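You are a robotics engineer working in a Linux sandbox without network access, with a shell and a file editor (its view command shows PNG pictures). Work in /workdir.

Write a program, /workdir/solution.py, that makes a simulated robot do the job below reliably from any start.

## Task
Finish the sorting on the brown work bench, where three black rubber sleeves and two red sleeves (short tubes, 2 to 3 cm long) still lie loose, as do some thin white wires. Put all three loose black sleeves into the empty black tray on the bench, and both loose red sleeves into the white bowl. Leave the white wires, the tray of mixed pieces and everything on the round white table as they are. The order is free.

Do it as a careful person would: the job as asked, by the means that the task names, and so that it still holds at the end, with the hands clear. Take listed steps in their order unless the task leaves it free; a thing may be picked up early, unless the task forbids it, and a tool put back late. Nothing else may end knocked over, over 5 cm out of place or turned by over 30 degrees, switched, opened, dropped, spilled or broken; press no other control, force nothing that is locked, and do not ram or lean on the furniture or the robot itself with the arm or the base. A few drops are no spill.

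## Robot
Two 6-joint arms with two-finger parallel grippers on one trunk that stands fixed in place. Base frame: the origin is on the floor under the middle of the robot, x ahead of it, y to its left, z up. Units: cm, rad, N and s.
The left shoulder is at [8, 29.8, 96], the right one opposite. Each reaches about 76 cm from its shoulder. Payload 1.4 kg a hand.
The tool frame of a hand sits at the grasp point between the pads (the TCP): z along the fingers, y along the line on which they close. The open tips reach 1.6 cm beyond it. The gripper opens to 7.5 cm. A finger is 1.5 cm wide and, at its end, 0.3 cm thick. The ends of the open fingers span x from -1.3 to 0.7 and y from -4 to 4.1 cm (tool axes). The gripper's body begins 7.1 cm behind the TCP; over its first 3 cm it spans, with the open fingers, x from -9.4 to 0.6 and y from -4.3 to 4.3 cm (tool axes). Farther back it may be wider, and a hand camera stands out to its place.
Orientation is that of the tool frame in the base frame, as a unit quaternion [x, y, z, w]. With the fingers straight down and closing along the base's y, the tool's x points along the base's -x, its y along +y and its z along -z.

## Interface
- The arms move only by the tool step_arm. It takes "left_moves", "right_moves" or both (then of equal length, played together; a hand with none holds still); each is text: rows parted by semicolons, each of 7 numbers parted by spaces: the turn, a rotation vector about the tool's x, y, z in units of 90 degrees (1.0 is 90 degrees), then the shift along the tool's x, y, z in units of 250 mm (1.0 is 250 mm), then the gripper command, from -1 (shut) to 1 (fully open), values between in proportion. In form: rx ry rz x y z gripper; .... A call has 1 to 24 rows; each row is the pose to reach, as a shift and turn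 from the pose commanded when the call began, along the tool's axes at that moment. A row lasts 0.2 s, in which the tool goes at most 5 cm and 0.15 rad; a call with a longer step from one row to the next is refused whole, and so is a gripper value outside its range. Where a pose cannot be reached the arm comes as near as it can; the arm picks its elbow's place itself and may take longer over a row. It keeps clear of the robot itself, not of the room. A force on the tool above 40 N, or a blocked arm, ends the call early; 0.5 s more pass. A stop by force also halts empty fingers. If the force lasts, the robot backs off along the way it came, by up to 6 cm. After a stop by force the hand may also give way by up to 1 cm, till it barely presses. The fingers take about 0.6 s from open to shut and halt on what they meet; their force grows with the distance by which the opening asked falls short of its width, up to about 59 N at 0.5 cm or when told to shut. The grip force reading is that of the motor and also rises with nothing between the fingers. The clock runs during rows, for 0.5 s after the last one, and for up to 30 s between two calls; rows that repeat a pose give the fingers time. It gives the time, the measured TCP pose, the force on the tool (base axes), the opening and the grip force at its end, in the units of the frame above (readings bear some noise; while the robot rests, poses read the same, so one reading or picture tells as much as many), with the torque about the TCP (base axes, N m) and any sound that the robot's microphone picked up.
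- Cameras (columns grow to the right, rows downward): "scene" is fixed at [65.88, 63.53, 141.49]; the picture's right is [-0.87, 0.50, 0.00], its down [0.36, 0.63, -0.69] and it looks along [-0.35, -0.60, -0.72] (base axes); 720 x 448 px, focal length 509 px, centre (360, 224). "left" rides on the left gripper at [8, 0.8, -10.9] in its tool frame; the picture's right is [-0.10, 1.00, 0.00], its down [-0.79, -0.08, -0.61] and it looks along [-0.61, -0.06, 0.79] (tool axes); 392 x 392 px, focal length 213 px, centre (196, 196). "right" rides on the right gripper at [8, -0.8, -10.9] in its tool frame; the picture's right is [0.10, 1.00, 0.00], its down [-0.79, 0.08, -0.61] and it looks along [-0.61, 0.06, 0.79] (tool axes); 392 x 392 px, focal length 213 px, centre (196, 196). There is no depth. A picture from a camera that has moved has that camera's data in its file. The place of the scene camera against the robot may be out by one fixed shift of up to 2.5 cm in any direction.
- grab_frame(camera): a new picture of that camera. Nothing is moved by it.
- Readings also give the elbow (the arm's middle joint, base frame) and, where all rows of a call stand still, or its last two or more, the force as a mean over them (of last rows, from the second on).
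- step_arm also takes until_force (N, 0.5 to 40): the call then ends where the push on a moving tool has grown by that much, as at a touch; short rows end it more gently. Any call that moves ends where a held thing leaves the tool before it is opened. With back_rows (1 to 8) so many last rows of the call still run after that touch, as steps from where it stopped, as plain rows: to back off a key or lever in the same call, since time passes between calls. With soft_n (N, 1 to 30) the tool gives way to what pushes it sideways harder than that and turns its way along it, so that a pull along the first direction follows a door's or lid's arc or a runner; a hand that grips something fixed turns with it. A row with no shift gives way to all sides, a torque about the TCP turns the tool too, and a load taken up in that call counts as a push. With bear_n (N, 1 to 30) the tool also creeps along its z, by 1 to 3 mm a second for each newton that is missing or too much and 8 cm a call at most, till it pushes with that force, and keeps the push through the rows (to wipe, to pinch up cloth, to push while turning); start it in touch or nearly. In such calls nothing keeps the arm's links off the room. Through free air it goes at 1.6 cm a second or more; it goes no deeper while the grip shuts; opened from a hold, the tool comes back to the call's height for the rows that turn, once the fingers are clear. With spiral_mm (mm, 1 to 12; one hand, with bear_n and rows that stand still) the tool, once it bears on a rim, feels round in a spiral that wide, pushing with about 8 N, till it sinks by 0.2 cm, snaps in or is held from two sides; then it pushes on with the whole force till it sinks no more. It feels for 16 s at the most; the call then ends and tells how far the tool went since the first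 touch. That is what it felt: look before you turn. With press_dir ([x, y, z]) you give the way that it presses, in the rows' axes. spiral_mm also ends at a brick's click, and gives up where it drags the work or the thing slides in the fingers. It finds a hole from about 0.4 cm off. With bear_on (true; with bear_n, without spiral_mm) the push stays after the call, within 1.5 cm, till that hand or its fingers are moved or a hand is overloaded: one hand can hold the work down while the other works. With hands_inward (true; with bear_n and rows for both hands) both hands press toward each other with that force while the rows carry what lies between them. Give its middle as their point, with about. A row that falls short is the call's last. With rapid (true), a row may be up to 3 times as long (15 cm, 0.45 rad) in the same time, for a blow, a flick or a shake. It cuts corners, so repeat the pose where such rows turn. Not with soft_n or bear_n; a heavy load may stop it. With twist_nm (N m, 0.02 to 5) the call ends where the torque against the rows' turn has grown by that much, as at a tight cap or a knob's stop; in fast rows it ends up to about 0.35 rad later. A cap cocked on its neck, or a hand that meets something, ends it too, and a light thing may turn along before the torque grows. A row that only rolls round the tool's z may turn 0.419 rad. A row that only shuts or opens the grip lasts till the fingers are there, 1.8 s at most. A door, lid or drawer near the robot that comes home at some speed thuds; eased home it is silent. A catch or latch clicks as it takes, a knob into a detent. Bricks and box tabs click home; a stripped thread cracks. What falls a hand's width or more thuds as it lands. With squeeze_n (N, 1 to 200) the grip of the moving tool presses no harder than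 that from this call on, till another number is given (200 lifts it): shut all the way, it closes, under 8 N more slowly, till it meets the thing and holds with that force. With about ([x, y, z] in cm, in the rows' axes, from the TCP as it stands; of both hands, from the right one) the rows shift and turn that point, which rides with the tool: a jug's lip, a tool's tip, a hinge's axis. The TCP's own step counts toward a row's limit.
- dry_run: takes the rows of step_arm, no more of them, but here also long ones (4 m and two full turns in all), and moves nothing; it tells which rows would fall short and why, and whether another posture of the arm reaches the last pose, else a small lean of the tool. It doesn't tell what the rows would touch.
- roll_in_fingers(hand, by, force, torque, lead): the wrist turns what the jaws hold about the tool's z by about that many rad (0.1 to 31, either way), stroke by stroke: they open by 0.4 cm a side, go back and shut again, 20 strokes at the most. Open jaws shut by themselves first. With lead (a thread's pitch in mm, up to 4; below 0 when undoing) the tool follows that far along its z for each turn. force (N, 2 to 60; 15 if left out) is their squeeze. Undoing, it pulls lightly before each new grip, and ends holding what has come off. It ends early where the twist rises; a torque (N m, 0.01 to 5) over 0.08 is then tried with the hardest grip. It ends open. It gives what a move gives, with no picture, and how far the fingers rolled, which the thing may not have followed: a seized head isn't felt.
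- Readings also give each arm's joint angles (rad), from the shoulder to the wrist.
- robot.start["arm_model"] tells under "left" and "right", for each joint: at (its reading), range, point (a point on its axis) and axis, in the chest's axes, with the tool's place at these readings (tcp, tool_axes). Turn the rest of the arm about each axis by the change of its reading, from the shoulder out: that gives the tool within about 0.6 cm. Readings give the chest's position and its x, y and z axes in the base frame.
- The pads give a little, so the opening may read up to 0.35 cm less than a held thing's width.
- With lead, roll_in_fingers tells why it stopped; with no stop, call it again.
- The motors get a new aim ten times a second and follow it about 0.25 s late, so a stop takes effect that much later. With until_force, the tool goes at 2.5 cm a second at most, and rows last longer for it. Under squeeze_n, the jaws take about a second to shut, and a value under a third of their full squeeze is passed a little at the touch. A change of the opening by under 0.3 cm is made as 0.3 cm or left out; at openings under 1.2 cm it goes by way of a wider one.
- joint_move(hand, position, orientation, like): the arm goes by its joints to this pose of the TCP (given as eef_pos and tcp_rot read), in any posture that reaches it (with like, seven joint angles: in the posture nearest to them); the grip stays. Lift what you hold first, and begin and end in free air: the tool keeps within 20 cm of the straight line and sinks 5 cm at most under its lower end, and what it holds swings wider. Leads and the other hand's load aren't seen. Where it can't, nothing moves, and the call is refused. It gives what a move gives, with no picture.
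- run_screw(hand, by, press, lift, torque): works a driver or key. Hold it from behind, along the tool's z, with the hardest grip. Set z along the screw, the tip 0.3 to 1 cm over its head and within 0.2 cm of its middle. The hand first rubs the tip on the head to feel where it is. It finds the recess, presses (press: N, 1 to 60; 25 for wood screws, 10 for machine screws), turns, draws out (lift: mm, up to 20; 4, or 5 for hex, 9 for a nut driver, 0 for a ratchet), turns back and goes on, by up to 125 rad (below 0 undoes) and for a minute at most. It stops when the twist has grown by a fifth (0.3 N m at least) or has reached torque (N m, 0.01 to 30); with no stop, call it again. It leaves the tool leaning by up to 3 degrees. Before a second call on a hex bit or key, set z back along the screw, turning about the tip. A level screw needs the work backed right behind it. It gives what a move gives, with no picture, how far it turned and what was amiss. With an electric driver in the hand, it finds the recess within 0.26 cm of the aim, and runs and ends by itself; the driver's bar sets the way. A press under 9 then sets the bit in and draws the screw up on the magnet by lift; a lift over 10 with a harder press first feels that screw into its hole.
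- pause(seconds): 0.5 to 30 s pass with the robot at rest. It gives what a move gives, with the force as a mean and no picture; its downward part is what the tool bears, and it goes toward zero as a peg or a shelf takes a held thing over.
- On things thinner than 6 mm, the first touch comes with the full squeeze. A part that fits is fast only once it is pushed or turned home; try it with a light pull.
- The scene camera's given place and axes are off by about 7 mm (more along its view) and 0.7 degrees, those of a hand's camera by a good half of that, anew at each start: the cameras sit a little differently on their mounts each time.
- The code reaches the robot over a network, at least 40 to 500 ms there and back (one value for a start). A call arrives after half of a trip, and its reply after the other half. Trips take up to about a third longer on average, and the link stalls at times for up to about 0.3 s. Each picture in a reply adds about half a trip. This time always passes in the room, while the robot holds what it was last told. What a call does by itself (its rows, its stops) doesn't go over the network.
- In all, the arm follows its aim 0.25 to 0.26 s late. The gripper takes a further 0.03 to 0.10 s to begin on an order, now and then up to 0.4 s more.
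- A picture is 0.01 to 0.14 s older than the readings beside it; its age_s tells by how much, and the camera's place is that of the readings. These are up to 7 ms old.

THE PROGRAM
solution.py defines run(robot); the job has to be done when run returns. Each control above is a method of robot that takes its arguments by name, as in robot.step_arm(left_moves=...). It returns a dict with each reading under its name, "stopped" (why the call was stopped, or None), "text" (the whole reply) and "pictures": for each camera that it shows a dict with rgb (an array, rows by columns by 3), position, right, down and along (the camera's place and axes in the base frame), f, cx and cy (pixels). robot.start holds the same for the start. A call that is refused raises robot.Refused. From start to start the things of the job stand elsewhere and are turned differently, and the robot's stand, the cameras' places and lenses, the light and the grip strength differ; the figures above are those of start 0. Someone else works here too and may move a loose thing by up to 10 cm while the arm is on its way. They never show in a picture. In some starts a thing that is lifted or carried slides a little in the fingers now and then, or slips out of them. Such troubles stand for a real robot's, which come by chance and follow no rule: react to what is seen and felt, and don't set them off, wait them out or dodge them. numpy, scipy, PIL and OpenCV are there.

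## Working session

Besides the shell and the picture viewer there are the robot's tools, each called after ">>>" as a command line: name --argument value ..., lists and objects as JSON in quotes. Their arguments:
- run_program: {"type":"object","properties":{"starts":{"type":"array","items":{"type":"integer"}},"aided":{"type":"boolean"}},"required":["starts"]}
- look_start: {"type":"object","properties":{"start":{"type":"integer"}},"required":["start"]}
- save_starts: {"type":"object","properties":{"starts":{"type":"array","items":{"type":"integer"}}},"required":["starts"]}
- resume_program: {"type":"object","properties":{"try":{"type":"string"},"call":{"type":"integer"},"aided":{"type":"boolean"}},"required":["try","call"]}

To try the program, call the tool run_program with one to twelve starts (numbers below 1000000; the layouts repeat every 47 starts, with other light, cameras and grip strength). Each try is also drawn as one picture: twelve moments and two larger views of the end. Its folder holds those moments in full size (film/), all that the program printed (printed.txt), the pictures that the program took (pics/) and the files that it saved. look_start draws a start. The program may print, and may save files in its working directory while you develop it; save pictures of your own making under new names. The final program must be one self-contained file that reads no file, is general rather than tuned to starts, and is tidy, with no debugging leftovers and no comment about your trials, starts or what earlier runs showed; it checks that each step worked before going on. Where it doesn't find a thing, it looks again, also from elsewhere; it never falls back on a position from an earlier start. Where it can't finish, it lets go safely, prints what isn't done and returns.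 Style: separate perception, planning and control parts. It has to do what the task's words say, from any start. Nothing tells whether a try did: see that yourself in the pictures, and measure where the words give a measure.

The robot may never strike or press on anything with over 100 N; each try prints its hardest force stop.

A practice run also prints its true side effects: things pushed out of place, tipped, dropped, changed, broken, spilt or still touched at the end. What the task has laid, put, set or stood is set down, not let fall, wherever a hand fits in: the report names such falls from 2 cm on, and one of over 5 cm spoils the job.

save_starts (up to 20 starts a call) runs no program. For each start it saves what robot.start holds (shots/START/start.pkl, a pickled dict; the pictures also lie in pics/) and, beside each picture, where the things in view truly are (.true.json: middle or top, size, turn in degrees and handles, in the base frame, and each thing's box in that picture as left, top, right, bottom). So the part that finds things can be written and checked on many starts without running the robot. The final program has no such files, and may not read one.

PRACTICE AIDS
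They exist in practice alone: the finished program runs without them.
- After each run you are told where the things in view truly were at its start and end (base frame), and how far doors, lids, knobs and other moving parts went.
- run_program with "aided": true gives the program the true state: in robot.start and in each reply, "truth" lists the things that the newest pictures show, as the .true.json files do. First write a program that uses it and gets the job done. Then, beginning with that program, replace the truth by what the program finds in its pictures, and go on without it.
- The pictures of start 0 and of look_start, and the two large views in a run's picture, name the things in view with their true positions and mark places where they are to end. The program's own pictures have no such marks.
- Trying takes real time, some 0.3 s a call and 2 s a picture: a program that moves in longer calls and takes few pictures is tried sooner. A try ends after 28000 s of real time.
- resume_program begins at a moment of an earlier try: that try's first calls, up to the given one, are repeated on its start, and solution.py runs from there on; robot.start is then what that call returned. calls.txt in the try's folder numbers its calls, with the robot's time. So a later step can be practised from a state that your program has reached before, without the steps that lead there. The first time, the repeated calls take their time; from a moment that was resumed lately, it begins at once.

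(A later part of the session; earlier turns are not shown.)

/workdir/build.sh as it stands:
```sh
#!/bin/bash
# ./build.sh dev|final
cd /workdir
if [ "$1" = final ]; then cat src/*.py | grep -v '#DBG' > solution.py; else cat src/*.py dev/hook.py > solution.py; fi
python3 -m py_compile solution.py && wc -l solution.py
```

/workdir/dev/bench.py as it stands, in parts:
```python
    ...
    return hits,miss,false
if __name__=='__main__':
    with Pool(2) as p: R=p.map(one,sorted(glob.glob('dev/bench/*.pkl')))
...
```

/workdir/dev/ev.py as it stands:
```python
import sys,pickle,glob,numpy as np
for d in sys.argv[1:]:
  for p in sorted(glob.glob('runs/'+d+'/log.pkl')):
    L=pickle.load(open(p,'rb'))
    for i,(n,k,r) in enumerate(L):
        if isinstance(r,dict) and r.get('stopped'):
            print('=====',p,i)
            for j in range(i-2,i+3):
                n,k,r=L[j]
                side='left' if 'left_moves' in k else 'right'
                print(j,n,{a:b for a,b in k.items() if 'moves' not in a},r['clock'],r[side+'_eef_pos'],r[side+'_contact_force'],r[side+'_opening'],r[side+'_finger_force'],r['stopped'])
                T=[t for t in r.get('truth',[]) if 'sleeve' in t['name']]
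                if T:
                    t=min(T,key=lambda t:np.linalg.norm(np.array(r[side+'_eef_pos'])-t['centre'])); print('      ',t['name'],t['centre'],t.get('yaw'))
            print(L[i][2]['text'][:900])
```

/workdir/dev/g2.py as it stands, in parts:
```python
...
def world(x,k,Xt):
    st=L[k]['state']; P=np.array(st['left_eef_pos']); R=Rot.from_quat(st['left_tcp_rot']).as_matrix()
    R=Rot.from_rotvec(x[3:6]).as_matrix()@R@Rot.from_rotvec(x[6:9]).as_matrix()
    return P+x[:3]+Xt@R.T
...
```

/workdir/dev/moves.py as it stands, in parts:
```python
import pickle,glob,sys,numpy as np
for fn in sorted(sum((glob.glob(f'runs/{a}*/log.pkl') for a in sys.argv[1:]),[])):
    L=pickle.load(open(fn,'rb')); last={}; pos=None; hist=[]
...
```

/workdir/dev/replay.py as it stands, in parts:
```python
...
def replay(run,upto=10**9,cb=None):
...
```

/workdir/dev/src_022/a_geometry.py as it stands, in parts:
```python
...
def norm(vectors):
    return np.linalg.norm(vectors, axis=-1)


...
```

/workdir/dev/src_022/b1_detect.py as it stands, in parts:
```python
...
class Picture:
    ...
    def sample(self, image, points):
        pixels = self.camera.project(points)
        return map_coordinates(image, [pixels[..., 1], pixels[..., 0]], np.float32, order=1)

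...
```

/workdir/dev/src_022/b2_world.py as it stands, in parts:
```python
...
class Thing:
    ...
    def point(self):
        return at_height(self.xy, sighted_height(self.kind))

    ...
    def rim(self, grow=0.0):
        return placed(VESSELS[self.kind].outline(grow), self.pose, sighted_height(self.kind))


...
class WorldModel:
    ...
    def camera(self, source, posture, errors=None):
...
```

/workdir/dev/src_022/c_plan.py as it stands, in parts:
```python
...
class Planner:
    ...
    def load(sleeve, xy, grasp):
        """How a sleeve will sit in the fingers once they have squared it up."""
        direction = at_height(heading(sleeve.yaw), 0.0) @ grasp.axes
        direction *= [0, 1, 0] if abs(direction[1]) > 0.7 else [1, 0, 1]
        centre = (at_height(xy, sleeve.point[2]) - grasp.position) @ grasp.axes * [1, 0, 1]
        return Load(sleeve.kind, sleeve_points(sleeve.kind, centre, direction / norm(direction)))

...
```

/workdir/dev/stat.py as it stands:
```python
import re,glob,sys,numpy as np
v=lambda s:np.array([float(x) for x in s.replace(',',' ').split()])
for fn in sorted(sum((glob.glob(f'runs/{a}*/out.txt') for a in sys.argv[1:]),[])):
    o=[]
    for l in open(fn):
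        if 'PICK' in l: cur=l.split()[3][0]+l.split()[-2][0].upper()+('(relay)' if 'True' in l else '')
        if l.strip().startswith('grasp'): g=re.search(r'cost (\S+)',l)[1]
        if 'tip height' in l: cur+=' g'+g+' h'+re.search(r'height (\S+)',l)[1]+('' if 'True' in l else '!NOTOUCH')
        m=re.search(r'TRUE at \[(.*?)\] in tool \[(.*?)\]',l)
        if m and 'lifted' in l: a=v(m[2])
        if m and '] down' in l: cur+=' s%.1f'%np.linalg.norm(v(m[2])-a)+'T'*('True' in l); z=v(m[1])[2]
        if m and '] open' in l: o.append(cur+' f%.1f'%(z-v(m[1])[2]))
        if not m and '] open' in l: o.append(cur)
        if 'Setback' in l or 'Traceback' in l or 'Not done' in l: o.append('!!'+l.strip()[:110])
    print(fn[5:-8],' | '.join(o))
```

```bash
cd /workdir; python3 dev/stat.py 023; python3 dev/ev.py '023_*' | grep -v "^left\|^right\|^clock\|^chest" | cut -c1-170; grep -hE "pinch|eased|\] grip" runs/023_start{155,162,142}/out.txt | cut -c1-110
```

```text
023_start142 bR g0.0 h0.08 s0.4 f0.7 | bR g0.0 h0.26 s0.5 f0.8 | bR g0.1 h0.09 s0.4 f0.9 | rL g0.1 h0.13 s0.3 f0.8 | rL g0.2 h0.10 s0.2 f1.2
023_start144 !!Setback: stopped in row 2 (right hand): the held thing left the tool; the commanded pose is now the measured o | bR g0.1 h0.00 s0.5 f0.6 | bR g0.1 h-0.03 s0.4 f0.8 | rR g0.0 h-0.02 s0.4 f0.5 | bR g1.1 h0.12 s0.5 f0.5 | rR g0.7 h0.02 s0.5 f0.4
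023_start146 bR g0.1 h0.18 s0.5 f0.4 | bR g0.1 h0.01 s0.5 f0.6 | bR g0.1 h0.01 s0.3 f0.8 | rR g0.1 h0.24 s0.7 f0.7 | rR g0.0 h0.18 s0.7 f0.8
023_start148 bR g0.1 h0.15 s0.6 f0.8 | bR g0.1 h-0.01 s0.6 f1.0 | rL g0.1 h0.16 s0.3 f0.4 | rL g0.8 h-0.13 s0.2 f0.6 | bR g2.4 h0.12 s0.6 f0.4
023_start150 bR g0.1 h0.19 s0.4 f0.3 | bR g0.0 h0.09 s0.3 f0.5 | bR g0.0 h0.09 s0.3 f0.7 | rL g0.2 h0.29 s0.2 f0.3 | rL g0.4 h0.14 s0.4 f0.4
023_start152 bR g0.1 h0.23 s0.4 f0.7 | bR g0.4 h0.18 s0.3 f0.4 | bR g0.0 h0.23 s0.4 f0.9 | rL g0.1 h0.12 s0.3 f0.3 | rL g4.3 h0.02 s0.3 f0.2
023_start154 rL g0.0 h0.07 s0.6 f1.3 | rL g0.1 h0.21 s0.8 f2.0 | bR g0.1 h-0.01 s1.1 f2.9 | bR g0.1 h-0.07 s1.3 f4.2 | bR g0.2 h-0.17 s0.8 f2.6
023_start155 bR g0.1 h0.19 s0.5 f0.8 | bR g0.1 h0.21 s0.7 f0.9 | bR g0.0 h0.03 s0.6 f0.6 | rL g0.0 h0.24 s0.4 f0.8 | rL g0.4 h-0.01 s0.4 f1.1
023_start156 bR g0.1 h0.30 s0.4 f0.6 | bR g0.1 h0.01 s0.4 f0.7 | bR g0.1 h0.08 s0.5 f0.9 | !!Setback (none): lay aside | rR g0.2 h0.05 s0.2 f0.2 | rL g0.1 h0.21 s0.5 f0.7 | rL g0.2 h0.16 s0.5 f1.2
023_start158 bR g0.0 h-0.03 s0.6 f1.3 | bR g0.1 h0.19 s0.7 f1.3 | bR g0.1 h0.09 s0.9 f0.8 | rL g0.1 h0.11 s0.3 f0.2 | rL g1.1 h0.23 s0.2 f0.7
023_start160 bR g0.5 h0.15 s0.5 f0.9 | bR g0.1 h0.07 s0.4 f1.2 | bR g0.8 h-0.04 s0.5 f1.2 | rL g0.1 h0.11 s0.8 f2.0 | !!Setback: the bowl was not found again | !!Setback (none): lay aside | rL g0.0 h0.11 s0.1 f0.6 | rL g0.2 h0.19 s0.8 f1.5
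023_start162 bR g0.1 h0.15 s0.9 f0.9 | bR g0.1 h0.17 s0.8 f0.9 | bR g0.4 h0.16 s0.9 f0.4 | rL g0.1 h0.44 s0.4 f0.5 | rL g0.1 h0.10 s0.4 f0.7
===== runs/023_start142/log.pkl 54
52 step_arm {} 98.7 [42.4, -11.12, 73.69] [-4.8, -2.4, 6.4] 2.85 0.0 None
       black sleeve [42.7, -11.0, 72.6] 37.0
53 step_arm {} 99.9 [42.4, -11.11, 73.75] [0.9, -0.1, 1.4] 2.85 0.1 None
       black sleeve [42.7, -11.0, 72.6] 37.0
54 step_arm {'squeeze_n': 6} 103.0 [42.38, -11.01, 73.75] [-0.2, 0.6, 0.2] 0.96 4.7 stopped in row 3 (right hand): the held thing left the tool; the commanded pose is now
       black sleeve [42.6, -10.9, 72.6] 37.0
55 step_arm {} 104.2 [42.12, -11.12, 73.85] [3.0, 0.7, -1.1] 0.96 4.3 None
       black sleeve [42.3, -11.0, 72.6] 37.0
56 step_arm {'squeeze_n': 16} 106.3 [42.05, -11.18, 73.94] [0.4, 1.2, -2.4] 0.81 13.5 None
       black sleeve [42.3, -11.0, 72.7] 36.0
stopped in row 3 (right hand): the held thing left 
===== runs/023_start142/log.pkl 95
93 step_arm {} 160.1 [35.38, 10.16, 73.86] [-0.2, -2.8, 6.4] 2.91 0.5 None
       black sleeve [35.5, 10.0, 72.6] -55.0
94 step_arm {} 161.3 [35.39, 10.16, 73.92] [1.0, 0.3, 2.4] 2.91 0.1 None
       black sleeve [35.5, 10.0, 72.6] -55.0
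95 step_arm {'squeeze_n': 6} 164.1 [35.27, 9.95, 73.93] [4.6, 5.3, 1.3] 0.87 9.3 stopped in row 2 (right hand): the held thing left the tool; the commanded pose is now th
       black sleeve [35.2, 9.9, 72.6] -51.0
96 step_arm {} 165.3 [35.07, 9.8, 73.96] [3.3, 3.1, -1.9] 0.87 9.3 None
       black sleeve [35.1, 9.7, 72.6] -52.0
97 step_arm {'squeeze_n': 16} 167.1 [35.08, 9.84, 74.04] [3.0, 3.8, -1.1] 0.71 30.9 None
       black sleeve [35.1, 9.7, 72.7] -53.0
stopped in row 2 (right hand): the held thing left the
===== runs/023_start144/log.pkl 54
52 step_arm {} 114.4 [39.02, -30.41, 74.05] [-0.2, -0.7, 3.9] 2.81 0.2 None
       black sleeve [39.2, -30.5, 72.6] -80.0
53 step_arm {'squeeze_n': 6} 117.5 [38.65, -30.41, 73.98] [-1.1, -0.2, 4.8] 0.86 11.3 None
       black sleeve [38.8, -30.5, 72.7] -82.0
54 step_arm {} 119.1 [38.64, -30.43, 74.1] [1.5, -1.6, -3.1] 0.82 11.1 stopped in row 2 (right hand): the held thing left the tool; the commanded pose is now the measured
       black sleeve [38.8, -30.5, 72.7] -82.0
55 step_arm {} 120.4 [38.66, -30.48, 74.07] [1.5, -0.1, -0.5] 0.82 10.6 None
       black sleeve [38.8, -30.5, 72.7] -82.0
56 step_arm {} 121.8 [38.66, -30.48, 74.07] [1.3, -0.4, 0.0] 0.82 10.8 None
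       black sleeve [38.8, -30.5, 72.7] -82.0
stopped in row 2 (right hand): the held thing left the tool; the commanded pose is now the measured one
===== runs/023_start144/log.pkl 125
123 step_arm {} 237.9 [44.11, -25.85, 73.29] [-4.1, -0.4, 8.6] 2.96 0.3 None
       black sleeve [44.2, -26.1, 72.6] -156.0
124 step_arm {} 239.2 [44.09, -25.84, 73.41] [4.5, 1.1, 1.6] 2.96 0.2 None
       black sleeve [44.2, -26.1, 72.6] -156.0
125 step_arm {'squeeze_n': 6} 242.2 [43.97, -25.73, 73.5] [-6.0, -1.4, 2.1] 0.94 4.7 stopped in row 4 (right hand): the held thing left the tool; the commanded pose is no
       black sleeve [44.2, -25.9, 72.7] -160.0
126 step_arm {} 243.5 [43.81, -25.8, 73.63] [3.0, -0.1, -1.4] 0.94 5.1 None
       black sleeve [44.0, -25.9, 72.8] -159.0
127 step_arm {'squeeze_n': 16} 245.6 [43.84, -25.75, 73.68] [3.6, 0.8, -1.9] 0.74 25.8 None
       black sleeve [44.0, -25.9, 72.9] -160.0
stopped in row 4 (right hand): the held thing lef
===== runs/023_start152/log.pkl 216
214 step_arm {} 329.1 [60.22, 8.37, 73.66] [1.3, -0.1, 6.4] 2.54 0.9 None
       red sleeve [60.2, 8.0, 72.4] 94.0
215 step_arm {} 330.1 [60.24, 8.41, 73.72] [4.1, 0.4, 1.9] 2.54 0.4 None
       red sleeve [60.2, 8.0, 72.4] 94.0
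216 step_arm {'squeeze_n': 6} 331.8 [60.23, 8.33, 73.99] [0.3, -0.7, -0.4] 0.67 7.5 stopped in row 1 (left hand): the force on the tool passed its limit at 40 N (the read
       red sleeve [60.5, 7.9, 72.4] 125.0
217 step_arm {} 332.8 [60.04, 8.25, 74.05] [4.1, -0.4, -2.6] 0.67 7.6 None
       red sleeve [60.3, 7.9, 72.4] 124.0
218 step_arm {'squeeze_n': 16} 334.6 [60.04, 8.25, 74.02] [6.4, -1.7, -1.1] 0.62 18.6 None
       red sleeve [60.3, 7.9, 72.4] 124.0
stops so far: 1, the hardest at 40 N
stopped in row 1 (left hand
===== runs/023_start154/log.pkl 177
175 step_arm {} 381.1 [49.94, -1.3, 73.95] [-3.2, -2.3, 4.0] 2.9 0.0 None
       black sleeve [50.4, -2.2, 72.6] -148.0
176 step_arm {} 382.4 [49.96, -1.41, 74.1] [-12.3, -6.8, 0.5] 2.9 0.1 None
       black sleeve [50.4, -2.2, 72.6] -148.0
177 step_arm {'squeeze_n': 6} 386.6 [50.11, -1.35, 74.2] [2.2, 1.3, 0.1] 0.93 5.6 stopped in row 5 (right hand): the held thing left the tool; the commanded pose is now t
       black sleeve [50.5, -2.2, 72.7] -149.0
178 step_arm {} 387.9 [49.87, -1.5, 74.27] [2.6, 2.1, -2.4] 0.93 5.9 None
       black sleeve [50.2, -2.4, 72.7] -149.0
179 step_arm {'squeeze_n': 16} 389.8 [49.82, -1.49, 74.23] [3.6, 2.3, -1.9] 0.7 26.3 None
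       black sleeve [50.2, -2.4, 72.6] -149.0
stopped in row 5 (right hand): the held thing left the tool; 
===== runs/023_start156/log.pkl 51
49 step_arm {} 94.4 [34.07, -19.77, 73.7] [-0.2, -0.8, 7.3] 2.78 0.0 None
       black sleeve [33.8, -19.2, 72.6] 29.0
50 step_arm {} 95.4 [34.06, -19.76, 73.72] [4.7, 0.5, 0.6] 2.78 0.1 None
       black sleeve [33.8, -19.2, 72.6] 29.0
51 step_arm {'squeeze_n': 6} 97.3 [34.05, -19.85, 73.79] [1.4, -0.1, 0.9] 0.78 16.3 stopped in row 3 (right hand): the held thing left the tool; the commanded pose is now
       black sleeve [33.6, -19.4, 72.6] 30.0
52 step_arm {} 98.3 [33.76, -20.01, 74.12] [0.6, 0.3, -2.8] 0.88 8.0 None
       black sleeve [33.4, -19.5, 72.9] 31.0
53 step_arm {'squeeze_n': 16} 100.1 [33.88, -20.01, 74.21] [1.8, 0.9, -2.5] 0.78 17.3 None
       black sleeve [33.4, -19.4, 73.0] 31.0
stopped in row 3 (right hand): the held thing left th
===== runs/023_start156/log.pkl 90
88 step_arm {} 147.6 [49.18, -11.55, 73.54] [-2.0, -0.8, 6.1] 2.99 0.6 None
       black sleeve [49.2, -10.9, 72.6] 164.0
89 step_arm {} 148.6 [49.17, -11.53, 73.56] [-0.3, 0.6, 2.3] 2.96 0.0 None
       black sleeve [49.2, -10.9, 72.6] 164.0
90 step_arm {'squeeze_n': 6} 151.4 [49.22, -11.64, 73.59] [7.1, 2.0, 1.2] 0.94 8.7 stopped in row 4 (right hand): the held thing left the tool; the commanded pose is now 
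       black sleeve [49.2, -11.0, 72.6] 166.0
91 step_arm {} 152.4 [49.0, -11.77, 73.6] [-1.4, 0.0, -1.0] 0.88 6.7 None
       black sleeve [49.0, -11.1, 72.6] 166.0
92 step_arm {'squeeze_n': 16} 154.0 [48.9, -11.73, 73.64] [-0.8, -0.5, 0.2] 0.7 27.7 None
       black sleeve [48.9, -11.1, 72.7] 166.0
stopped in row 4 (right hand): the held thing left th
===== runs/023_start160/log.pkl 54
52 step_arm {} 106.6 [50.17, -17.08, 73.37] [-6.1, -1.9, 7.1] 2.88 0.3 None
       black sleeve [50.2, -16.6, 72.6] 139.0
53 step_arm {} 107.6 [50.16, -16.96, 73.45] [1.8, 0.2, 1.4] 2.85 0.4 None
       black sleeve [50.2, -16.6, 72.6] 139.0
54 step_arm {'squeeze_n': 6} 110.6 [50.32, -16.88, 73.43] [-0.2, -0.8, 0.6] 0.96 4.1 stopped in row 3 (right hand): the held thing left the tool; the commanded pose is no
       black sleeve [50.3, -16.5, 72.7] 128.0
55 step_arm {} 111.6 [50.05, -17.03, 73.47] [0.9, 0.5, -1.9] 0.93 4.4 None
       black sleeve [50.0, -16.6, 72.7] 128.0
56 step_arm {'squeeze_n': 16} 113.5 [49.95, -17.03, 73.45] [-1.0, -1.3, -2.5] 0.74 22.3 None
       black sleeve [49.9, -16.6, 72.7] 128.0
stopped in row 3 (right hand): the held thing le
   pinch 0.93 6.1
   [56 t118] eased 0.93 6.0 TRUE at [46.9, 0.2, 72.6] in tool [-0.    0.17  1.22]
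   [57 t120] grip 0.78 15.8 TRUE at [46.8, 0.1, 72.7] in tool [-0.11  0.1   1.12]
   pinch 0.99 3.6
   [96 t187] eased 0.99 3.8 TRUE at [40.0, 8.1, 72.6] in tool [0.22 0.1  1.24]
   [97 t189] grip 0.72 20.5 TRUE at [39.9, 8.0, 72.6] in tool [0.26 0.07 1.23]
   pinch 0.87 10.3
   [137 t262] eased 0.87 9.6 TRUE at [47.7, -9.9, 72.7] in tool [-0.19  0.06  0.96]
   [138 t264] grip 0.69 31.7 TRUE at [47.9, -9.9, 72.7] in tool [-0.16  0.06  1.08]
   pinch 0.66 33.7
   [183 t339] eased 0.66 33.6 TRUE at [49.4, 36.8, 72.4] in tool [-0.04  0.07  1.57]
   [184 t341] grip 0.66 33.4 TRUE at [49.4, 36.8, 72.4] in tool [-0.07  0.08  1.59]
   pinch 0.66 20.0
   [223 t408] eased 0.66 21.0 TRUE at [59.6, 31.5, 72.4] in tool [ 0.1  -0.05  1.38]
   [224 t410] grip 0.66 20.7 TRUE at [59.6, 31.5, 72.4] in tool [ 0.1  -0.06  1.37]
   pinch 0.97 5.2
   [53 t118] eased 0.97 5.2 TRUE at [47.9, -14.5, 72.6] in tool [-0.09 -0.15  1.15]
   [54 t120] grip 0.73 24.1 TRUE at [47.8, -14.5, 72.6] in tool [-0.05 -0.2   1.21]
   pinch 0.86 10.4
   [94 t194] eased 0.86 9.6 TRUE at [37.8, -14.0, 72.7] in tool [-0.05 -0.19  1.25]
   [95 t196] grip 0.86 9.9 TRUE at [37.8, -14.0, 72.7] in tool [-0.06 -0.17  1.23]
   pinch 0.88 6.6
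   [135 t269] eased 0.88 6.6 TRUE at [51.3, 3.9, 72.7] in tool [ 0.18 -0.12  1.26]
   [136 t271] grip 0.66 29.5 TRUE at [51.3, 3.9, 72.8] in tool [ 0.16 -0.12  1.16]
   pinch 0.66 31.4
   [178 t346] eased 0.66 31.1 TRUE at [38.2, 22.0, 72.4] in tool [-0.2  -0.05  1.48]
   [179 t348] grip 0.66 30.7 TRUE at [38.2, 22.0, 72.4] in tool [-0.2  -0.07  1.48]
   pinch 0.7 8.1
   [216 t405] eased 0.7 8.1 TRUE at [48.1, 25.4, 72.4] in tool [-0.39  0.02  1.31]
   [217 t407] grip 0.64 48.4 TRUE at [48.1, 25.4, 72.4] in tool [-0.4   0.    1.31]
   pinch 0.96 4.7
   [55 t104] eased 0.96 4.3 TRUE at [42.3, -11.0, 72.6] in tool [-0.33 -0.06  1.13]
   [56 t106] grip 0.81 13.5 TRUE at [42.3, -11.0, 72.7] in tool [-0.42 -0.06  1.12]
   pinch 0.87 9.3
   [96 t165] eased 0.87 9.3 TRUE at [35.1, 9.7, 72.6] in tool [-0.15  0.08  1.25]
   [97 t167] grip 0.71 30.9 TRUE at [35.1, 9.7, 72.7] in tool [-0.18  0.05  1.23]
   pinch 0.84 10.0
   [139 t230] eased 0.84 10.3 TRUE at [36.3, -20.4, 72.9] in tool [-0.76  0.    1.01]
   [140 t231] grip 0.84 11.0 TRUE at [36.3, -20.4, 72.9] in tool [-0.75  0.01  1.01]
   pinch 0.68 19.4
   [179 t294] eased 0.68 19.6 TRUE at [40.8, 35.8, 72.5] in tool [-0.23  0.01  1.2 ]
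   [180 t296] grip 0.68 19.4 TRUE at [40.8, 35.8, 72.5] in tool [-0.23  0.01  1.2 ]
   pinch 0.68 7.7
   [219 t353] eased 0.68 8.2 TRUE at [53.0, 29.9, 72.4] in tool [ 0.03 -0.04  1.41]
   [220 t355] grip 0.62 45.4 TRUE at [53.0, 29.9, 72.4] in tool [ 0.02 -0.03  1.41]
```

```bash
cd /workdir && cp dev/src_022/*.py src/ && ./build.sh dev; grep -nE "PICK|release|down|open|look" runs/023_start160/out.txt | sed -n '38,90p' | cut -c1-190; echo; grep -nE -A14 "release" runs/023_start154/out.txt | grep -v "look" | tail -48 | cut -c1-190
```

```text
1644 solution.py
106:  [125 t226] look scene bl[55.9 -5.7] re[42.2 -1.4] re[42.8  9.2] wi[ 53.8 -34.8] wi[49.7  0.6] bo[70.6  3.4] tr[ 72.3 -20.3]
122:   release [ 72.01 -19.68  74.69] cost 2.3 z [ 0.76  0.12 -0.64] x [-0.64 -0.1  -0.77] ERR [0.12 0.28] yaw -0
123:  [142 t255] look right 
124:  [144 t256] look scene bo[70.6  3.4] re[42.2 -1.4] re[42.8  9.2] wi[49.7  0.6] tr[ 72.3 -20.4]
125:   release [ 72.02 -19.69  74.69] cost 1.8 z [ 0.76  0.12 -0.64] x [-0.64 -0.1  -0.77] ERR [0.12 0.28] yaw -1
130:   [150 t265] down [-0.14 -0.04 -0.09] TRUE at [72.8, -19.4, 74.2] in tool [-0.31  0.17  1.  ]
131:   [151 t267] open TRUE at [74.1, -18.7, 73.0] in tool [-0.31  0.68  2.82]
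132:  [154 t270] look right 
137:[154 t270] PICK red [42.76  9.2 ] left False
139:  [160 t288] look left re[42.1 -1.5] re[42.6  9. ]
140:  [162 t290] look scene tr[ 72.3 -20.7] re[42.2 -1.4] re[42.7  9.2] wi[ 53.7 -34.8] wi[49.6  0.5] bo[70.6  3.4]
142:  [165 t294] look left re[42.1 -1.5] re[42.6  9.1]
143:  [167 t296] look scene re[42.7  9.2] re[42.2 -1.4] wi[ 53.7 -34.8] wi[49.6  0.5] tr[ 72.3 -20.4] bo[70.6  3.4]
159:   release [70.49  3.8  75.27] cost 4.0 z [ 0.71 -0.29 -0.64] x [-0.6   0.24 -0.77] ERR [-0.24  0.04] yaw 40
160:  [185 t329] look left 
161:  [187 t331] look scene wi[ 53.7 -34.8] bo[70.6  3.4] tr[ 72.3 -20.7]
162:   release [70.49  3.77 75.27] cost 3.7 z [ 0.71 -0.29 -0.64] x [-0.6   0.24 -0.77] ERR [-0.24  0.05] yaw 38
167:   [193 t342] down [-0.04 -0.02 -0.07] TRUE at [71.2, 3.2, 75.2] in tool [-0.58 -0.24  0.69]
168:   [194 t344] open TRUE at [72.1, 3.0, 73.2] in tool [ 0.37 -0.13  2.68]
169:  [197 t347] look left 
172:[197 t347] PICK red [42.17 -1.45] left False
174:  [201 t361] look left re[42.2 -1.6] wi[49.8  0.3]
175:  [203 t363] look scene wi[ 53.7 -34.8] re[42.1 -1.5] tr[ 72.3 -20.5] bo[70.5  3.3]
177:  [207 t367] look left re[42.1 -1.5] wi[49.6  0.4]
178:  [209 t368] look scene tr[ 72.3 -20.5] re[42.1 -1.5] wi[ 53.7 -34.8] bo[70.5  3.4]
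193:   release [71.44  2.24 75.76] cost 6.1 z [ 0.75 -0.32 -0.57] x [-0.53  0.22 -0.82] ERR [-0.3   0.05] yaw 47
194:  [226 t401] look left bo[69.1  4.8]*
195:   release [70.15  3.68 75.07] cost 3.9 z [ 0.71 -0.29 -0.64] x [-0.59  0.24 -0.77] ERR [-1.7   1.45] yaw 49
196:  [229 t411] look left 
197:  [231 t412] look scene wi[ 53.7 -34.8] tr[ 72.3 -20.5] bo[70.5  3.3]*
198:   release [71.45  2.09 75.76] cost 5.9 z [ 0.75 -0.32 -0.57] x [-0.53  0.22 -0.82] ERR [-0.3 -0.1] yaw 47
199:  [234 t426] look left bo[68.5  3.8]*
200:   release [69.66  2.83 74.74] cost 3.8 z [ 0.58 -0.53 -0.62] x [-0.42  0.46 -0.78] ERR [-2.27  0.4 ] yaw 46
201:  [237 t438] look left 
202:  [239 t440] look scene wi[ 53.7 -34.9] tr[ 72.1 -20.7] bo[70.5  3.4]
203:   release [71.78  3.   75.45] cost 5.4 z [ 0.76 -0.31 -0.57] x [-0.53  0.22 -0.82] ERR [-0.76 -0.1 ] yaw 46
204:  [242 t455] look left bo[69.5  3.5]
206:  [247 t460] look left bo[69.5  3.8]
207:  [249 t461] look scene wi[ 53.7 -34.9] tr[ 72.2 -20.6] bo[70.5  3.4]
221:   [263 t479] down [-0.01  0.03  0.16] TRUE at [45.2, -5.9, 73.0] in tool [-0.2   0.07  0.95]
222:   [264 t481] open TRUE at [45.2, -5.8, 72.4] in tool [0.02 0.33 1.55]
223:  [268 t489] look left tr[ 72.2 -20.3] wi[49.9  0.6] bo[70.7  3.6]
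224:  [271 t493] look left bo[69.8  3.4] wi[49.6  0.4] tr[ 71.5 -20.5] re[45.1 -5.9]*
225:  [277 t506] look right wi[49.7  0.5] wi[85.6 20.1] bo[70.4  3.5] re[45.  -5.7] mi[75.6 49.4]*
226:  [280 t511] look right tr[ 72.2 -21. ] bo[70.8  3.1]
227:  [282 t513] look scene wi[49.6  0.4] re[45.3 -5.8] tr[ 72.2 -20.8] bo[70.5  3.3] wi[ 53.8 -35. ]*
230:[282 t513] PICK red [45.2  -5.83] left False
232:  [287 t532] look left wi[ 53.8 -35.3] re[45.2 -5.9] wi[49.8  0.3] bo[69.2  3.3]
233:  [289 t533] look scene bo[70.6  3.3] re[45.3 -5.8] wi[49.6  0.4] wi[ 53.8 -35. ] tr[ 72.3 -20.5]
235:  [292 t537] look left wi[49.8  0.3] re[45.3 -5.9]
236:  [294 t538] look scene wi[49.6  0.4] re[45.2 -5.9] wi[ 53.8 -35. ] tr[ 72.3 -20.8] bo[70.5  3.2]
252:   release [71.4   2.11 75.76] cost 6.1 z [ 0.75 -0.32 -0.57] x [-0.53  0.23 -0.82] ERR [-0.4  -0.08] yaw 47
253:  [311 t574] look left bo[70.1  3.5]

88-      feel [ 0.02 -0.05 -0.09] 0.61 [-4.0, 2.6, 3.4]
89-   [109 t255] down [ 0.02 -0.05 -0.11] TRUE at [73.5, 3.9, 75.2] in tool [-0.38 -0.04  0.8 ]
90-   [110 t257] open TRUE at [72.9, 4.1, 73.2] in tool [ 1.68 -0.07  1.39]
92-    option move left black [50.55 -2.1 ] 12.4
93-    option move right black [50.55 -2.1 ] 9.5
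94-    option move right black [ 59.56 -23.05] 9.6
95-    option move left black [ 41.61 -19.89] 15.4
96-    option move right black [ 41.61 -19.89] 9.3
97-[114 t262] PICK black [ 41.61 -19.89] right False
98-   grasp right [ 41.61 -19.89] cost 0.4 z [ 0.  0. -1.] y [-0.41  0.91  0.  ] 2.9 ERR [ 0.01 -0.09] yaw 0
--
118:   release [ 76.7  -18.41  76.13] cost 7.2 z [ 0.81  0.13 -0.57] x [-0.57 -0.09 -0.82] ERR [ 0.3  -0.07] yaw 1
121:   release [ 76.71 -18.41  76.13] cost 6.9 z [ 0.81  0.13 -0.57] x [-0.57 -0.09 -0.82] ERR [ 0.31 -0.07] yaw 1
122-      feel [0.05 0.16 1.57] 0.87 [-6.6, -1.1, 2.7]
123-      feel [0.04 0.11 0.84] 0.76 [3.9, -0.1, 0.1]
124-      feel [-0.02  0.07  0.39] 0.66 [-7.7, -1.1, 1.9]
125-      feel [-0.27 -0.   -0.57] 0.05 [-0.5, -0.1, 0.6]
126-   [152 t342] down [-0.28 -0.01 -0.56] TRUE at [76.8, -17.8, 75.9] in tool [-0.54  0.54  0.19]
127-   [153 t345] open TRUE at [78.0, -17.4, 73.0] in tool [1.15 0.81 2.82]
129-    option move left black [50.55 -2.13] 14.4
130-    option move right black [50.55 -2.13] 8.7
131-    option move right black [ 59.57 -23.09] 9.0
132-[157 t350] PICK black [50.55 -2.13] right False
133-   grasp right [50.55 -2.13] cost 0.3 z [ 0.12  0.08 -0.99] y [-0.56  0.83  0.  ] 2.9 ERR [0.15 0.07] yaw 2
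--
153:   release [ 77.08 -14.88  76.78] cost 8.3 z [ 0.85  0.18 -0.5 ] x [-0.49 -0.1  -0.87] ERR [ 0.43 -0.06] yaw 1
156:   release [ 77.09 -14.85  76.87] cost 8.1 z [ 0.85  0.18 -0.5 ] x [-0.49 -0.1  -0.87] ERR [ 0.43 -0.05] yaw 0
157-      feel [0.2  0.11 1.88] 1.18 [-10.8, -1.2, 2.9]
158-      feel [-0.18 -0.02  0.28] 0.34 [-3.0, 0.2, 0.6]
159-      feel [-0.12 -0.02  0.23] 0.64 [-1.6, -0.2, 1.5]
160-      feel [-0.09 -0.   -0.01] 0.75 [-13.1, -2.7, 3.4]
161-   [191 t416] down [-0.09 -0.   -0.02] TRUE at [77.8, -14.1, 77.2] in tool [-0.77  0.57  0.64]
162-   [192 t418] open TRUE at [79.4, -14.0, 73.0] in tool [2.16 0.35 4.07]
164-    option move right black [ 59.58 -23.1 ] 9.2
165-[195 t422] PICK black [ 59.58 -23.1 ] right False
166-   grasp right [ 59.58 -23.1 ] cost 0.4 z [ 0.22  0.16 -0.96] y [-0.59  0.81  0.  ] 2.9 ERR [ 0.18 -0.2 ] yaw 2
169-   grasp right [ 59.48 -23.42] cost 0.2 z [ 0.22  0.17 -0.96] y [-0.61  0.79  0.  ] 2.9 ERR [ 0.08 -0.52] yaw 4
--
187:   release [ 76.45 -19.94  76.43] cost 8.9 z [ 0.82 -0.15 -0.55] x [-0.53  0.18 -0.83] ERR [ 0.41 -0.17] yaw -0
190:   release [ 76.45 -19.94  76.43] cost 8.6 z [ 0.82 -0.15 -0.55] x [-0.53  0.18 -0.83] ERR [ 0.4  -0.16] yaw 0
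191-      feel [ 0.15 -0.1   1.57] 0.87 [-12.3, -3.4, 2.6]
192-      feel [ 0.16 -0.06  0.97] 0.89 [0.9, -0.7, 1.2]
193-      feel [ 0.03 -0.09  0.42] 0.73 [-2.0, -1.4, 2.0]
194-      feel [-0.05  0.03  0.01] 0.67 [-5.4, -1.6, 1.4]
195-      feel [-0.05  0.01 -0.56] 0.45 [-14.6, -3.3, 3.0]
196-   [232 t492] down [-0.06  0.01 -0.58] TRUE at [76.7, -20.1, 75.6] in tool [ 0.02 -0.12  0.42]
197-   [233 t494] open TRUE at [77.5, -20.3, 73.0] in tool [ 1.78 -0.29  2.52]
204-Done: the black sleeves are in the tray and the red ones in the bowl.
```

```bash
cd /workdir && diff -rq src dev/src_022; cat dev/replay.py; ls runs/023_start160/pics | grep png | sed -n '38,52p' | tr '\n' ' '; python3 - <<'E'
import pickle,cv2,numpy as np
L=pickle.load(open('runs/023_start160/log.pkl','rb'))
ims=[]
for i in (185,226,229,234,242,247):
    im=np.array(L[i][2]['pictures']['left']['rgb'])[...,::-1].copy(); cv2.putText(im,str(i),(5,385),0,.7,(0,255,255),2); ims.append(im)
cv2.imwrite('dev/m.png',np.vstack([np.hstack(ims[:3]),np.hstack(ims[3:])]))
E
```

```text
import sys,pickle,os; os.environ['OMP_NUM_THREADS']='1'; sys.path.insert(0,'dev'); sys.path.insert(0,'.')
from solution import *
np.set_printoptions(precision=2,suppress=True,linewidth=200)
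def replay(run,upto=10**9,cb=None):
    L=pickle.load(open(f'runs/{run}/log.pkl','rb'))
    class R: start=L[0][2]
    S=Sorter(R); W=S.world
    for i,(n,k,r) in enumerate(L[:upto+1]):
        if not isinstance(r,dict): continue
        if n in('step_arm','joint_move'):
            for a in S.arms.values(): a.reading=r
        if n=='grab_frame':
            c=k['camera']; hands={s:(a.posture,a.opening) for s,a in S.arms.items()}; rgb=r['pictures'][c]['rgb']
            P,th=W.observe(c,rgb,hands); W.views[-1].i=i
            if cb: cb(S,i,P,th,r)
    return S,L
211_left.png 214_scene.png 224_left.png 229_left.png 231_scene.png 235_left.png 237_scene.png 255_left.png 258_left.png 260_scene.png 263_left.png 267_left.png 269_scene.png 272_left.png 277_left.png 
```

View /workdir/dev/m.png

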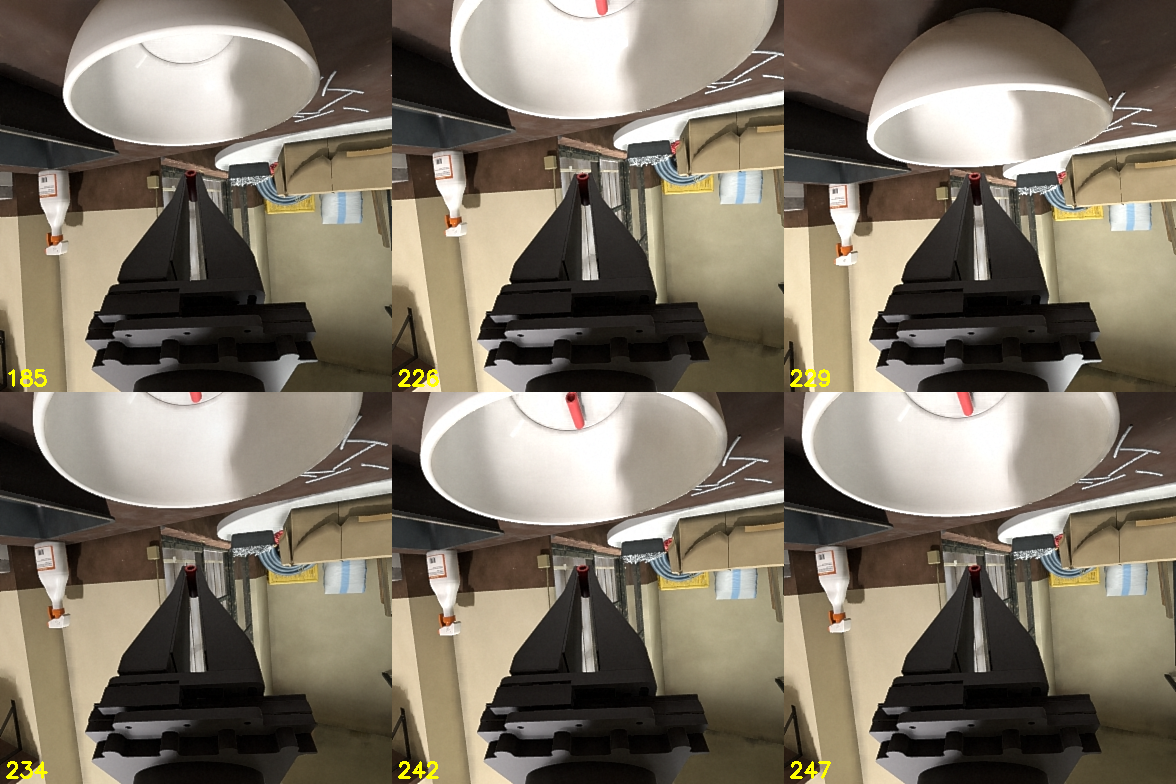

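```bash
cd /workdir && nproc && cat > dev/vess.py <<'E'
from replay import *
import glob,multiprocessing as mp
def one(run):
    rows=[]
    def cb(S,i,P,th,r):
        src=S.world.views[-1].source
        for t,xy in th.items():
            if t.kind in('bowl','tray'):
                T=[x for x in r['truth'] if t.kind in x['name'] and 'mix' not in x['name']]
                if not T: rows.append((run,i,src,t.kind,9,9,0,0,0,t.seen)); continue
                c=np.array(T[0]['centre'][:2]); cam=P.camera.position
                share=P.sample(P.clear,t.rim()).mean()
                rows.append((run,i,src,t.kind,norm(xy-c),norm(t.xy-c),cam[2]-t.point[2],norm(cam[:2]-c),share,t.seen))
    replay(run,cb=cb); return rows
if __name__=='__main__':
    runs=[p.split('/')[1] for a in sys.argv[1:] for p in sorted(glob.glob(f'runs/{a}*/log.pkl'))]
    with mp.Pool() as p: rows=sum(p.map(one,runs,1),[])
    pickle.dump(rows,open('dev/vess.pkl','wb'))
E
timeout 570 python3 dev/vess.py 022 023
```

```text
2
```

```bash
cd /workdir && ls -la dev/vess.pkl; pkill -f vess.py; (python3 dev/vess.py 022 023 021 > dev/vess.log 2>&1; echo done >> dev/vess.log)
```

```text
ls: cannot access 'dev/vess.pkl': No such file or directory
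```

```bash
cd /workdir; ls -la dev/vess.*; cat dev/vess.log; ps aux | grep "[v]ess" | head
```

```text
-rw-r--r-- 1 agent agent      5 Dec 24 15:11 dev/vess.log
-rw-r--r-- 1 agent agent 184630 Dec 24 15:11 dev/vess.pkl
-rw-r--r-- 1 agent agent    898 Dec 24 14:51 dev/vess.py
done
```

```bash
cd /workdir && python3 - <<'E'
import pickle,numpy as np
np.set_printoptions(precision=2,suppress=True,linewidth=200)
R=pickle.load(open('dev/vess.pkl','rb')); print(len(R),len({r[0] for r in R}))
for kind in('bowl','tray'):
    A=np.array([r[4:] for r in R if r[3]==kind and r[2]=='scene']); print(kind,'scene',len(A),np.percentile(A[:,0],[50,90,99,100]))
    A=np.array([r[4:] for r in R if r[3]==kind and r[2]!='scene'])
    for lo,hi in((0,3),(3,4),(4,5),(5,6),(6,8),(8,11),(11,15),(15,50)):
        B=A[(A[:,2]>=lo)&(A[:,2]<hi)]
        if len(B): print('  h',lo,hi,len(B),np.percentile(B[:,0],[50,90,100]),np.percentile(B[:,1],[50,90,100]))
for r in R:
    if r[5]>1.0 or r[4]>1.5: print(r[:4],np.array(r[4:]))
E
```

```text
1630 30
bowl scene 431 [0.17 0.37 2.34 3.17]
  h 3 4 1 [0.31 0.31 0.31] [0.22 0.22 0.22]
  h 4 5 6 [0.2  0.35 0.35] [0.16 0.21 0.24]
  h 5 6 19 [0.3  1.16 2.02] [0.16 0.23 0.26]
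  h 6 8 24 [0.33 0.88 1.56] [0.15 0.2  0.48]
  h 8 11 45 [0.4  1.44 2.05] [0.14 0.41 0.75]
  h 11 15 69 [0.26 0.54 1.09] [0.17 0.26 0.38]
  h 15 50 248 [0.28 0.56 1.09] [0.19 0.43 1.09]
tray scene 434 [0.21 0.47 2.44 3.4 ]
  h 6 8 2 [0.48 0.77 0.84] [0.09 0.12 0.12]
  h 8 11 30 [0.4  0.78 1.85] [0.17 0.51 0.85]
  h 11 15 60 [0.32 0.94 1.95] [0.21 0.37 1.52]
  h 15 50 261 [0.3  0.66 1.6 ] [0.21 0.49 1.96]
('022_start141', 5, 'scene', 'bowl') [ 1.93  1.93 73.67 53.92  1.    1.  ]
('022_start141', 5, 'scene', 'tray') [ 1.52  1.52 74.97 37.14  1.    1.  ]
('022_start143', 5, 'scene', 'bowl') [ 3.17  3.17 60.1  53.09  1.    1.  ]
('022_start143', 5, 'scene', 'tray') [ 3.4   3.4  61.4  52.67  1.    1.  ]
('022_start145', 5, 'scene', 'bowl') [ 3.11  3.11 65.42 57.21  1.    1.  ]
('022_start145', 5, 'scene', 'tray') [ 3.2   3.2  66.72 80.43  1.    1.  ]
('022_start149', 5, 'scene', 'bowl') [ 1.04  1.04 60.06 45.95  1.    1.  ]
('022_start149', 5, 'scene', 'tray') [ 1.68  1.69 61.36 60.46  1.    1.  ]
('022_start149', 8, 'left', 'tray') [ 1.6   1.96 22.81 46.68  0.74  2.  ]
('022_start151', 5, 'scene', 'bowl') [ 1.07  1.07 63.31 42.89  1.    1.  ]
('022_start151', 59, 'right', 'bowl') [ 2.02  0.13  5.84 28.66  0.66  7.  ]
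('022_start151', 146, 'right', 'bowl') [ 1.56  0.09  6.88 29.62  0.77  7.  ]
('022_start153', 5, 'scene', 'bowl') [ 1.48  1.49 65.15 47.84  1.    1.  ]
('022_start153', 5, 'scene', 'tray') [ 1.36  1.36 66.45 42.85  1.    1.  ]
('022_start153', 36, 'right', 'tray') [ 1.95  0.46 14.27 45.19  0.7   5.  ]
('022_start153', 138, 'right', 'bowl') [ 1.52  0.17  8.19 33.88  0.55  8.  ]
('022_start157', 5, 'scene', 'bowl') [ 2.19  2.19 69.59 48.66  1.    1.  ]
('022_start157', 5, 'scene', 'tray') [ 2.13  2.13 70.89 49.21  1.    1.  ]
('022_start162', 5, 'scene', 'bowl') [ 1.83  1.83 59.64 51.4   1.    1.  ]
('022_start162', 5, 'scene', 'tray') [ 2.06  2.05 60.94 67.23  1.    1.  ]
('022_start163', 5, 'scene', 'bowl') [ 2.3   2.29 68.58 85.8   1.    1.  ]
('022_start163', 5, 'scene', 'tray') [ 2.09  2.08 69.88 62.22  1.    1.  ]
('022_start163', 100, 'right', 'bowl') [ 1.68  0.07 10.45 37.32  0.6   6.  ]
('023_start142', 5, 'scene', 'bowl') [ 1.34  1.35 55.5  51.9   1.    1.  ]
('023_start142', 5, 'scene', 'tray') [ 1.85  1.86 56.8  61.76  1.    1.  ]
('023_start144', 10, 'left', 'bowl') [ 1.05  1.09 25.08 26.41  0.54  2.  ]
('023_start146', 5, 'scene', 'tray') [ 2.51  2.51 54.04 58.78  1.    1.  ]
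('023_start148', 5, 'scene', 'bowl') [ 1.87  1.88 60.95 56.97  1.    1.  ]
('023_start148', 5, 'scene', 'tray') [ 2.31  2.32 62.25 67.65  1.    1.  ]
('023_start150', 5, 'scene', 'bowl') [ 1.94  1.95 78.27 70.91  1.    1.  ]
('023_start150', 5, 'scene', 'tray') [ 1.51  1.51 79.57 47.13  1.    1.  ]
('023_start150', 180, 'left', 'tray') [ 1.85  0.13 10.1  39.32  0.7   8.  ]
('023_start152', 5, 'scene', 'bowl') [ 2.05  2.04 71.94 72.21  1.    1.  ]
('023_start152', 5, 'scene', 'tray') [ 2.14  2.13 73.24 38.47  1.    1.  ]
('023_start152', 8, 'left', 'bowl') [ 1.09  1.05 22.08 28.81  1.    2.  ]
('023_start152', 8, 'left', 'tray') [ 1.18  1.38 23.38 42.83  0.79  2.  ]
('023_start154', 5, 'scene', 'tray') [ 1.05  1.05 80.68 68.4   1.    1.  ]
('023_start156', 111, 'right', 'tray') [ 1.52  1.52 13.   12.88  0.71  1.  ]
('023_start158', 5, 'scene', 'bowl') [ 1.98  1.98 67.66 49.05  1.    1.  ]
('023_start158', 5, 'scene', 'tray') [ 1.99  2.   68.96 45.12  0.95  1.  ]
('023_start160', 5, 'scene', 'bowl') [ 1.08  1.09 82.09 70.27  1.    1.  ]
('023_start162', 5, 'scene', 'bowl') [ 1.83  1.83 59.64 51.4   1.    1.  ]
('023_start162', 5, 'scene', 'tray') [ 2.06  2.05 60.94 67.23  1.    1.  ]
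('023_start162', 140, 'right', 'bowl') [ 2.05  0.25  8.61 43.79  0.64  6.  ]
('021_start119', 5, 'scene', 'bowl') [ 1.74  1.74 63.01 45.85  1.    1.  ]
('021_start119', 5, 'scene', 'tray') [ 1.61  1.61 64.31 64.55  1.    1.  ]
('021_start21', 5, 'scene', 'bowl') [ 2.35  2.35 63.6  49.52  1.    1.  ]
('021_start21', 5, 'scene', 'tray') [ 2.28  2.29 64.9  62.84  1.    1.  ]
('021_start62', 5, 'scene', 'bowl') [ 2.33  2.33 80.27 42.44  1.    1.  ]
('021_start62', 5, 'scene', 'tray') [ 1.93  1.93 81.57 51.63  1.    1.  ]
('021_start69', 5, 'scene', 'bowl') [ 2.44  2.43 78.18 37.7   1.    1.  ]
('021_start69', 5, 'scene', 'tray') [ 2.9   2.89 79.48 60.81  1.    1.  ]
('021_start69', 62, 'right', 'bowl') [ 1.55  0.42 10.24 38.12  0.77  4.  ]
('021_start69', 103, 'right', 'tray') [ 1.51  0.47 10.69 16.32  0.82  9.  ]
('021_start75', 5, 'scene', 'bowl') [ 2.93  2.93 73.76 46.64  1.    1.  ]
('021_start75', 5, 'scene', 'tray') [ 2.91  2.91 75.06 40.67  1.    1.  ]
```

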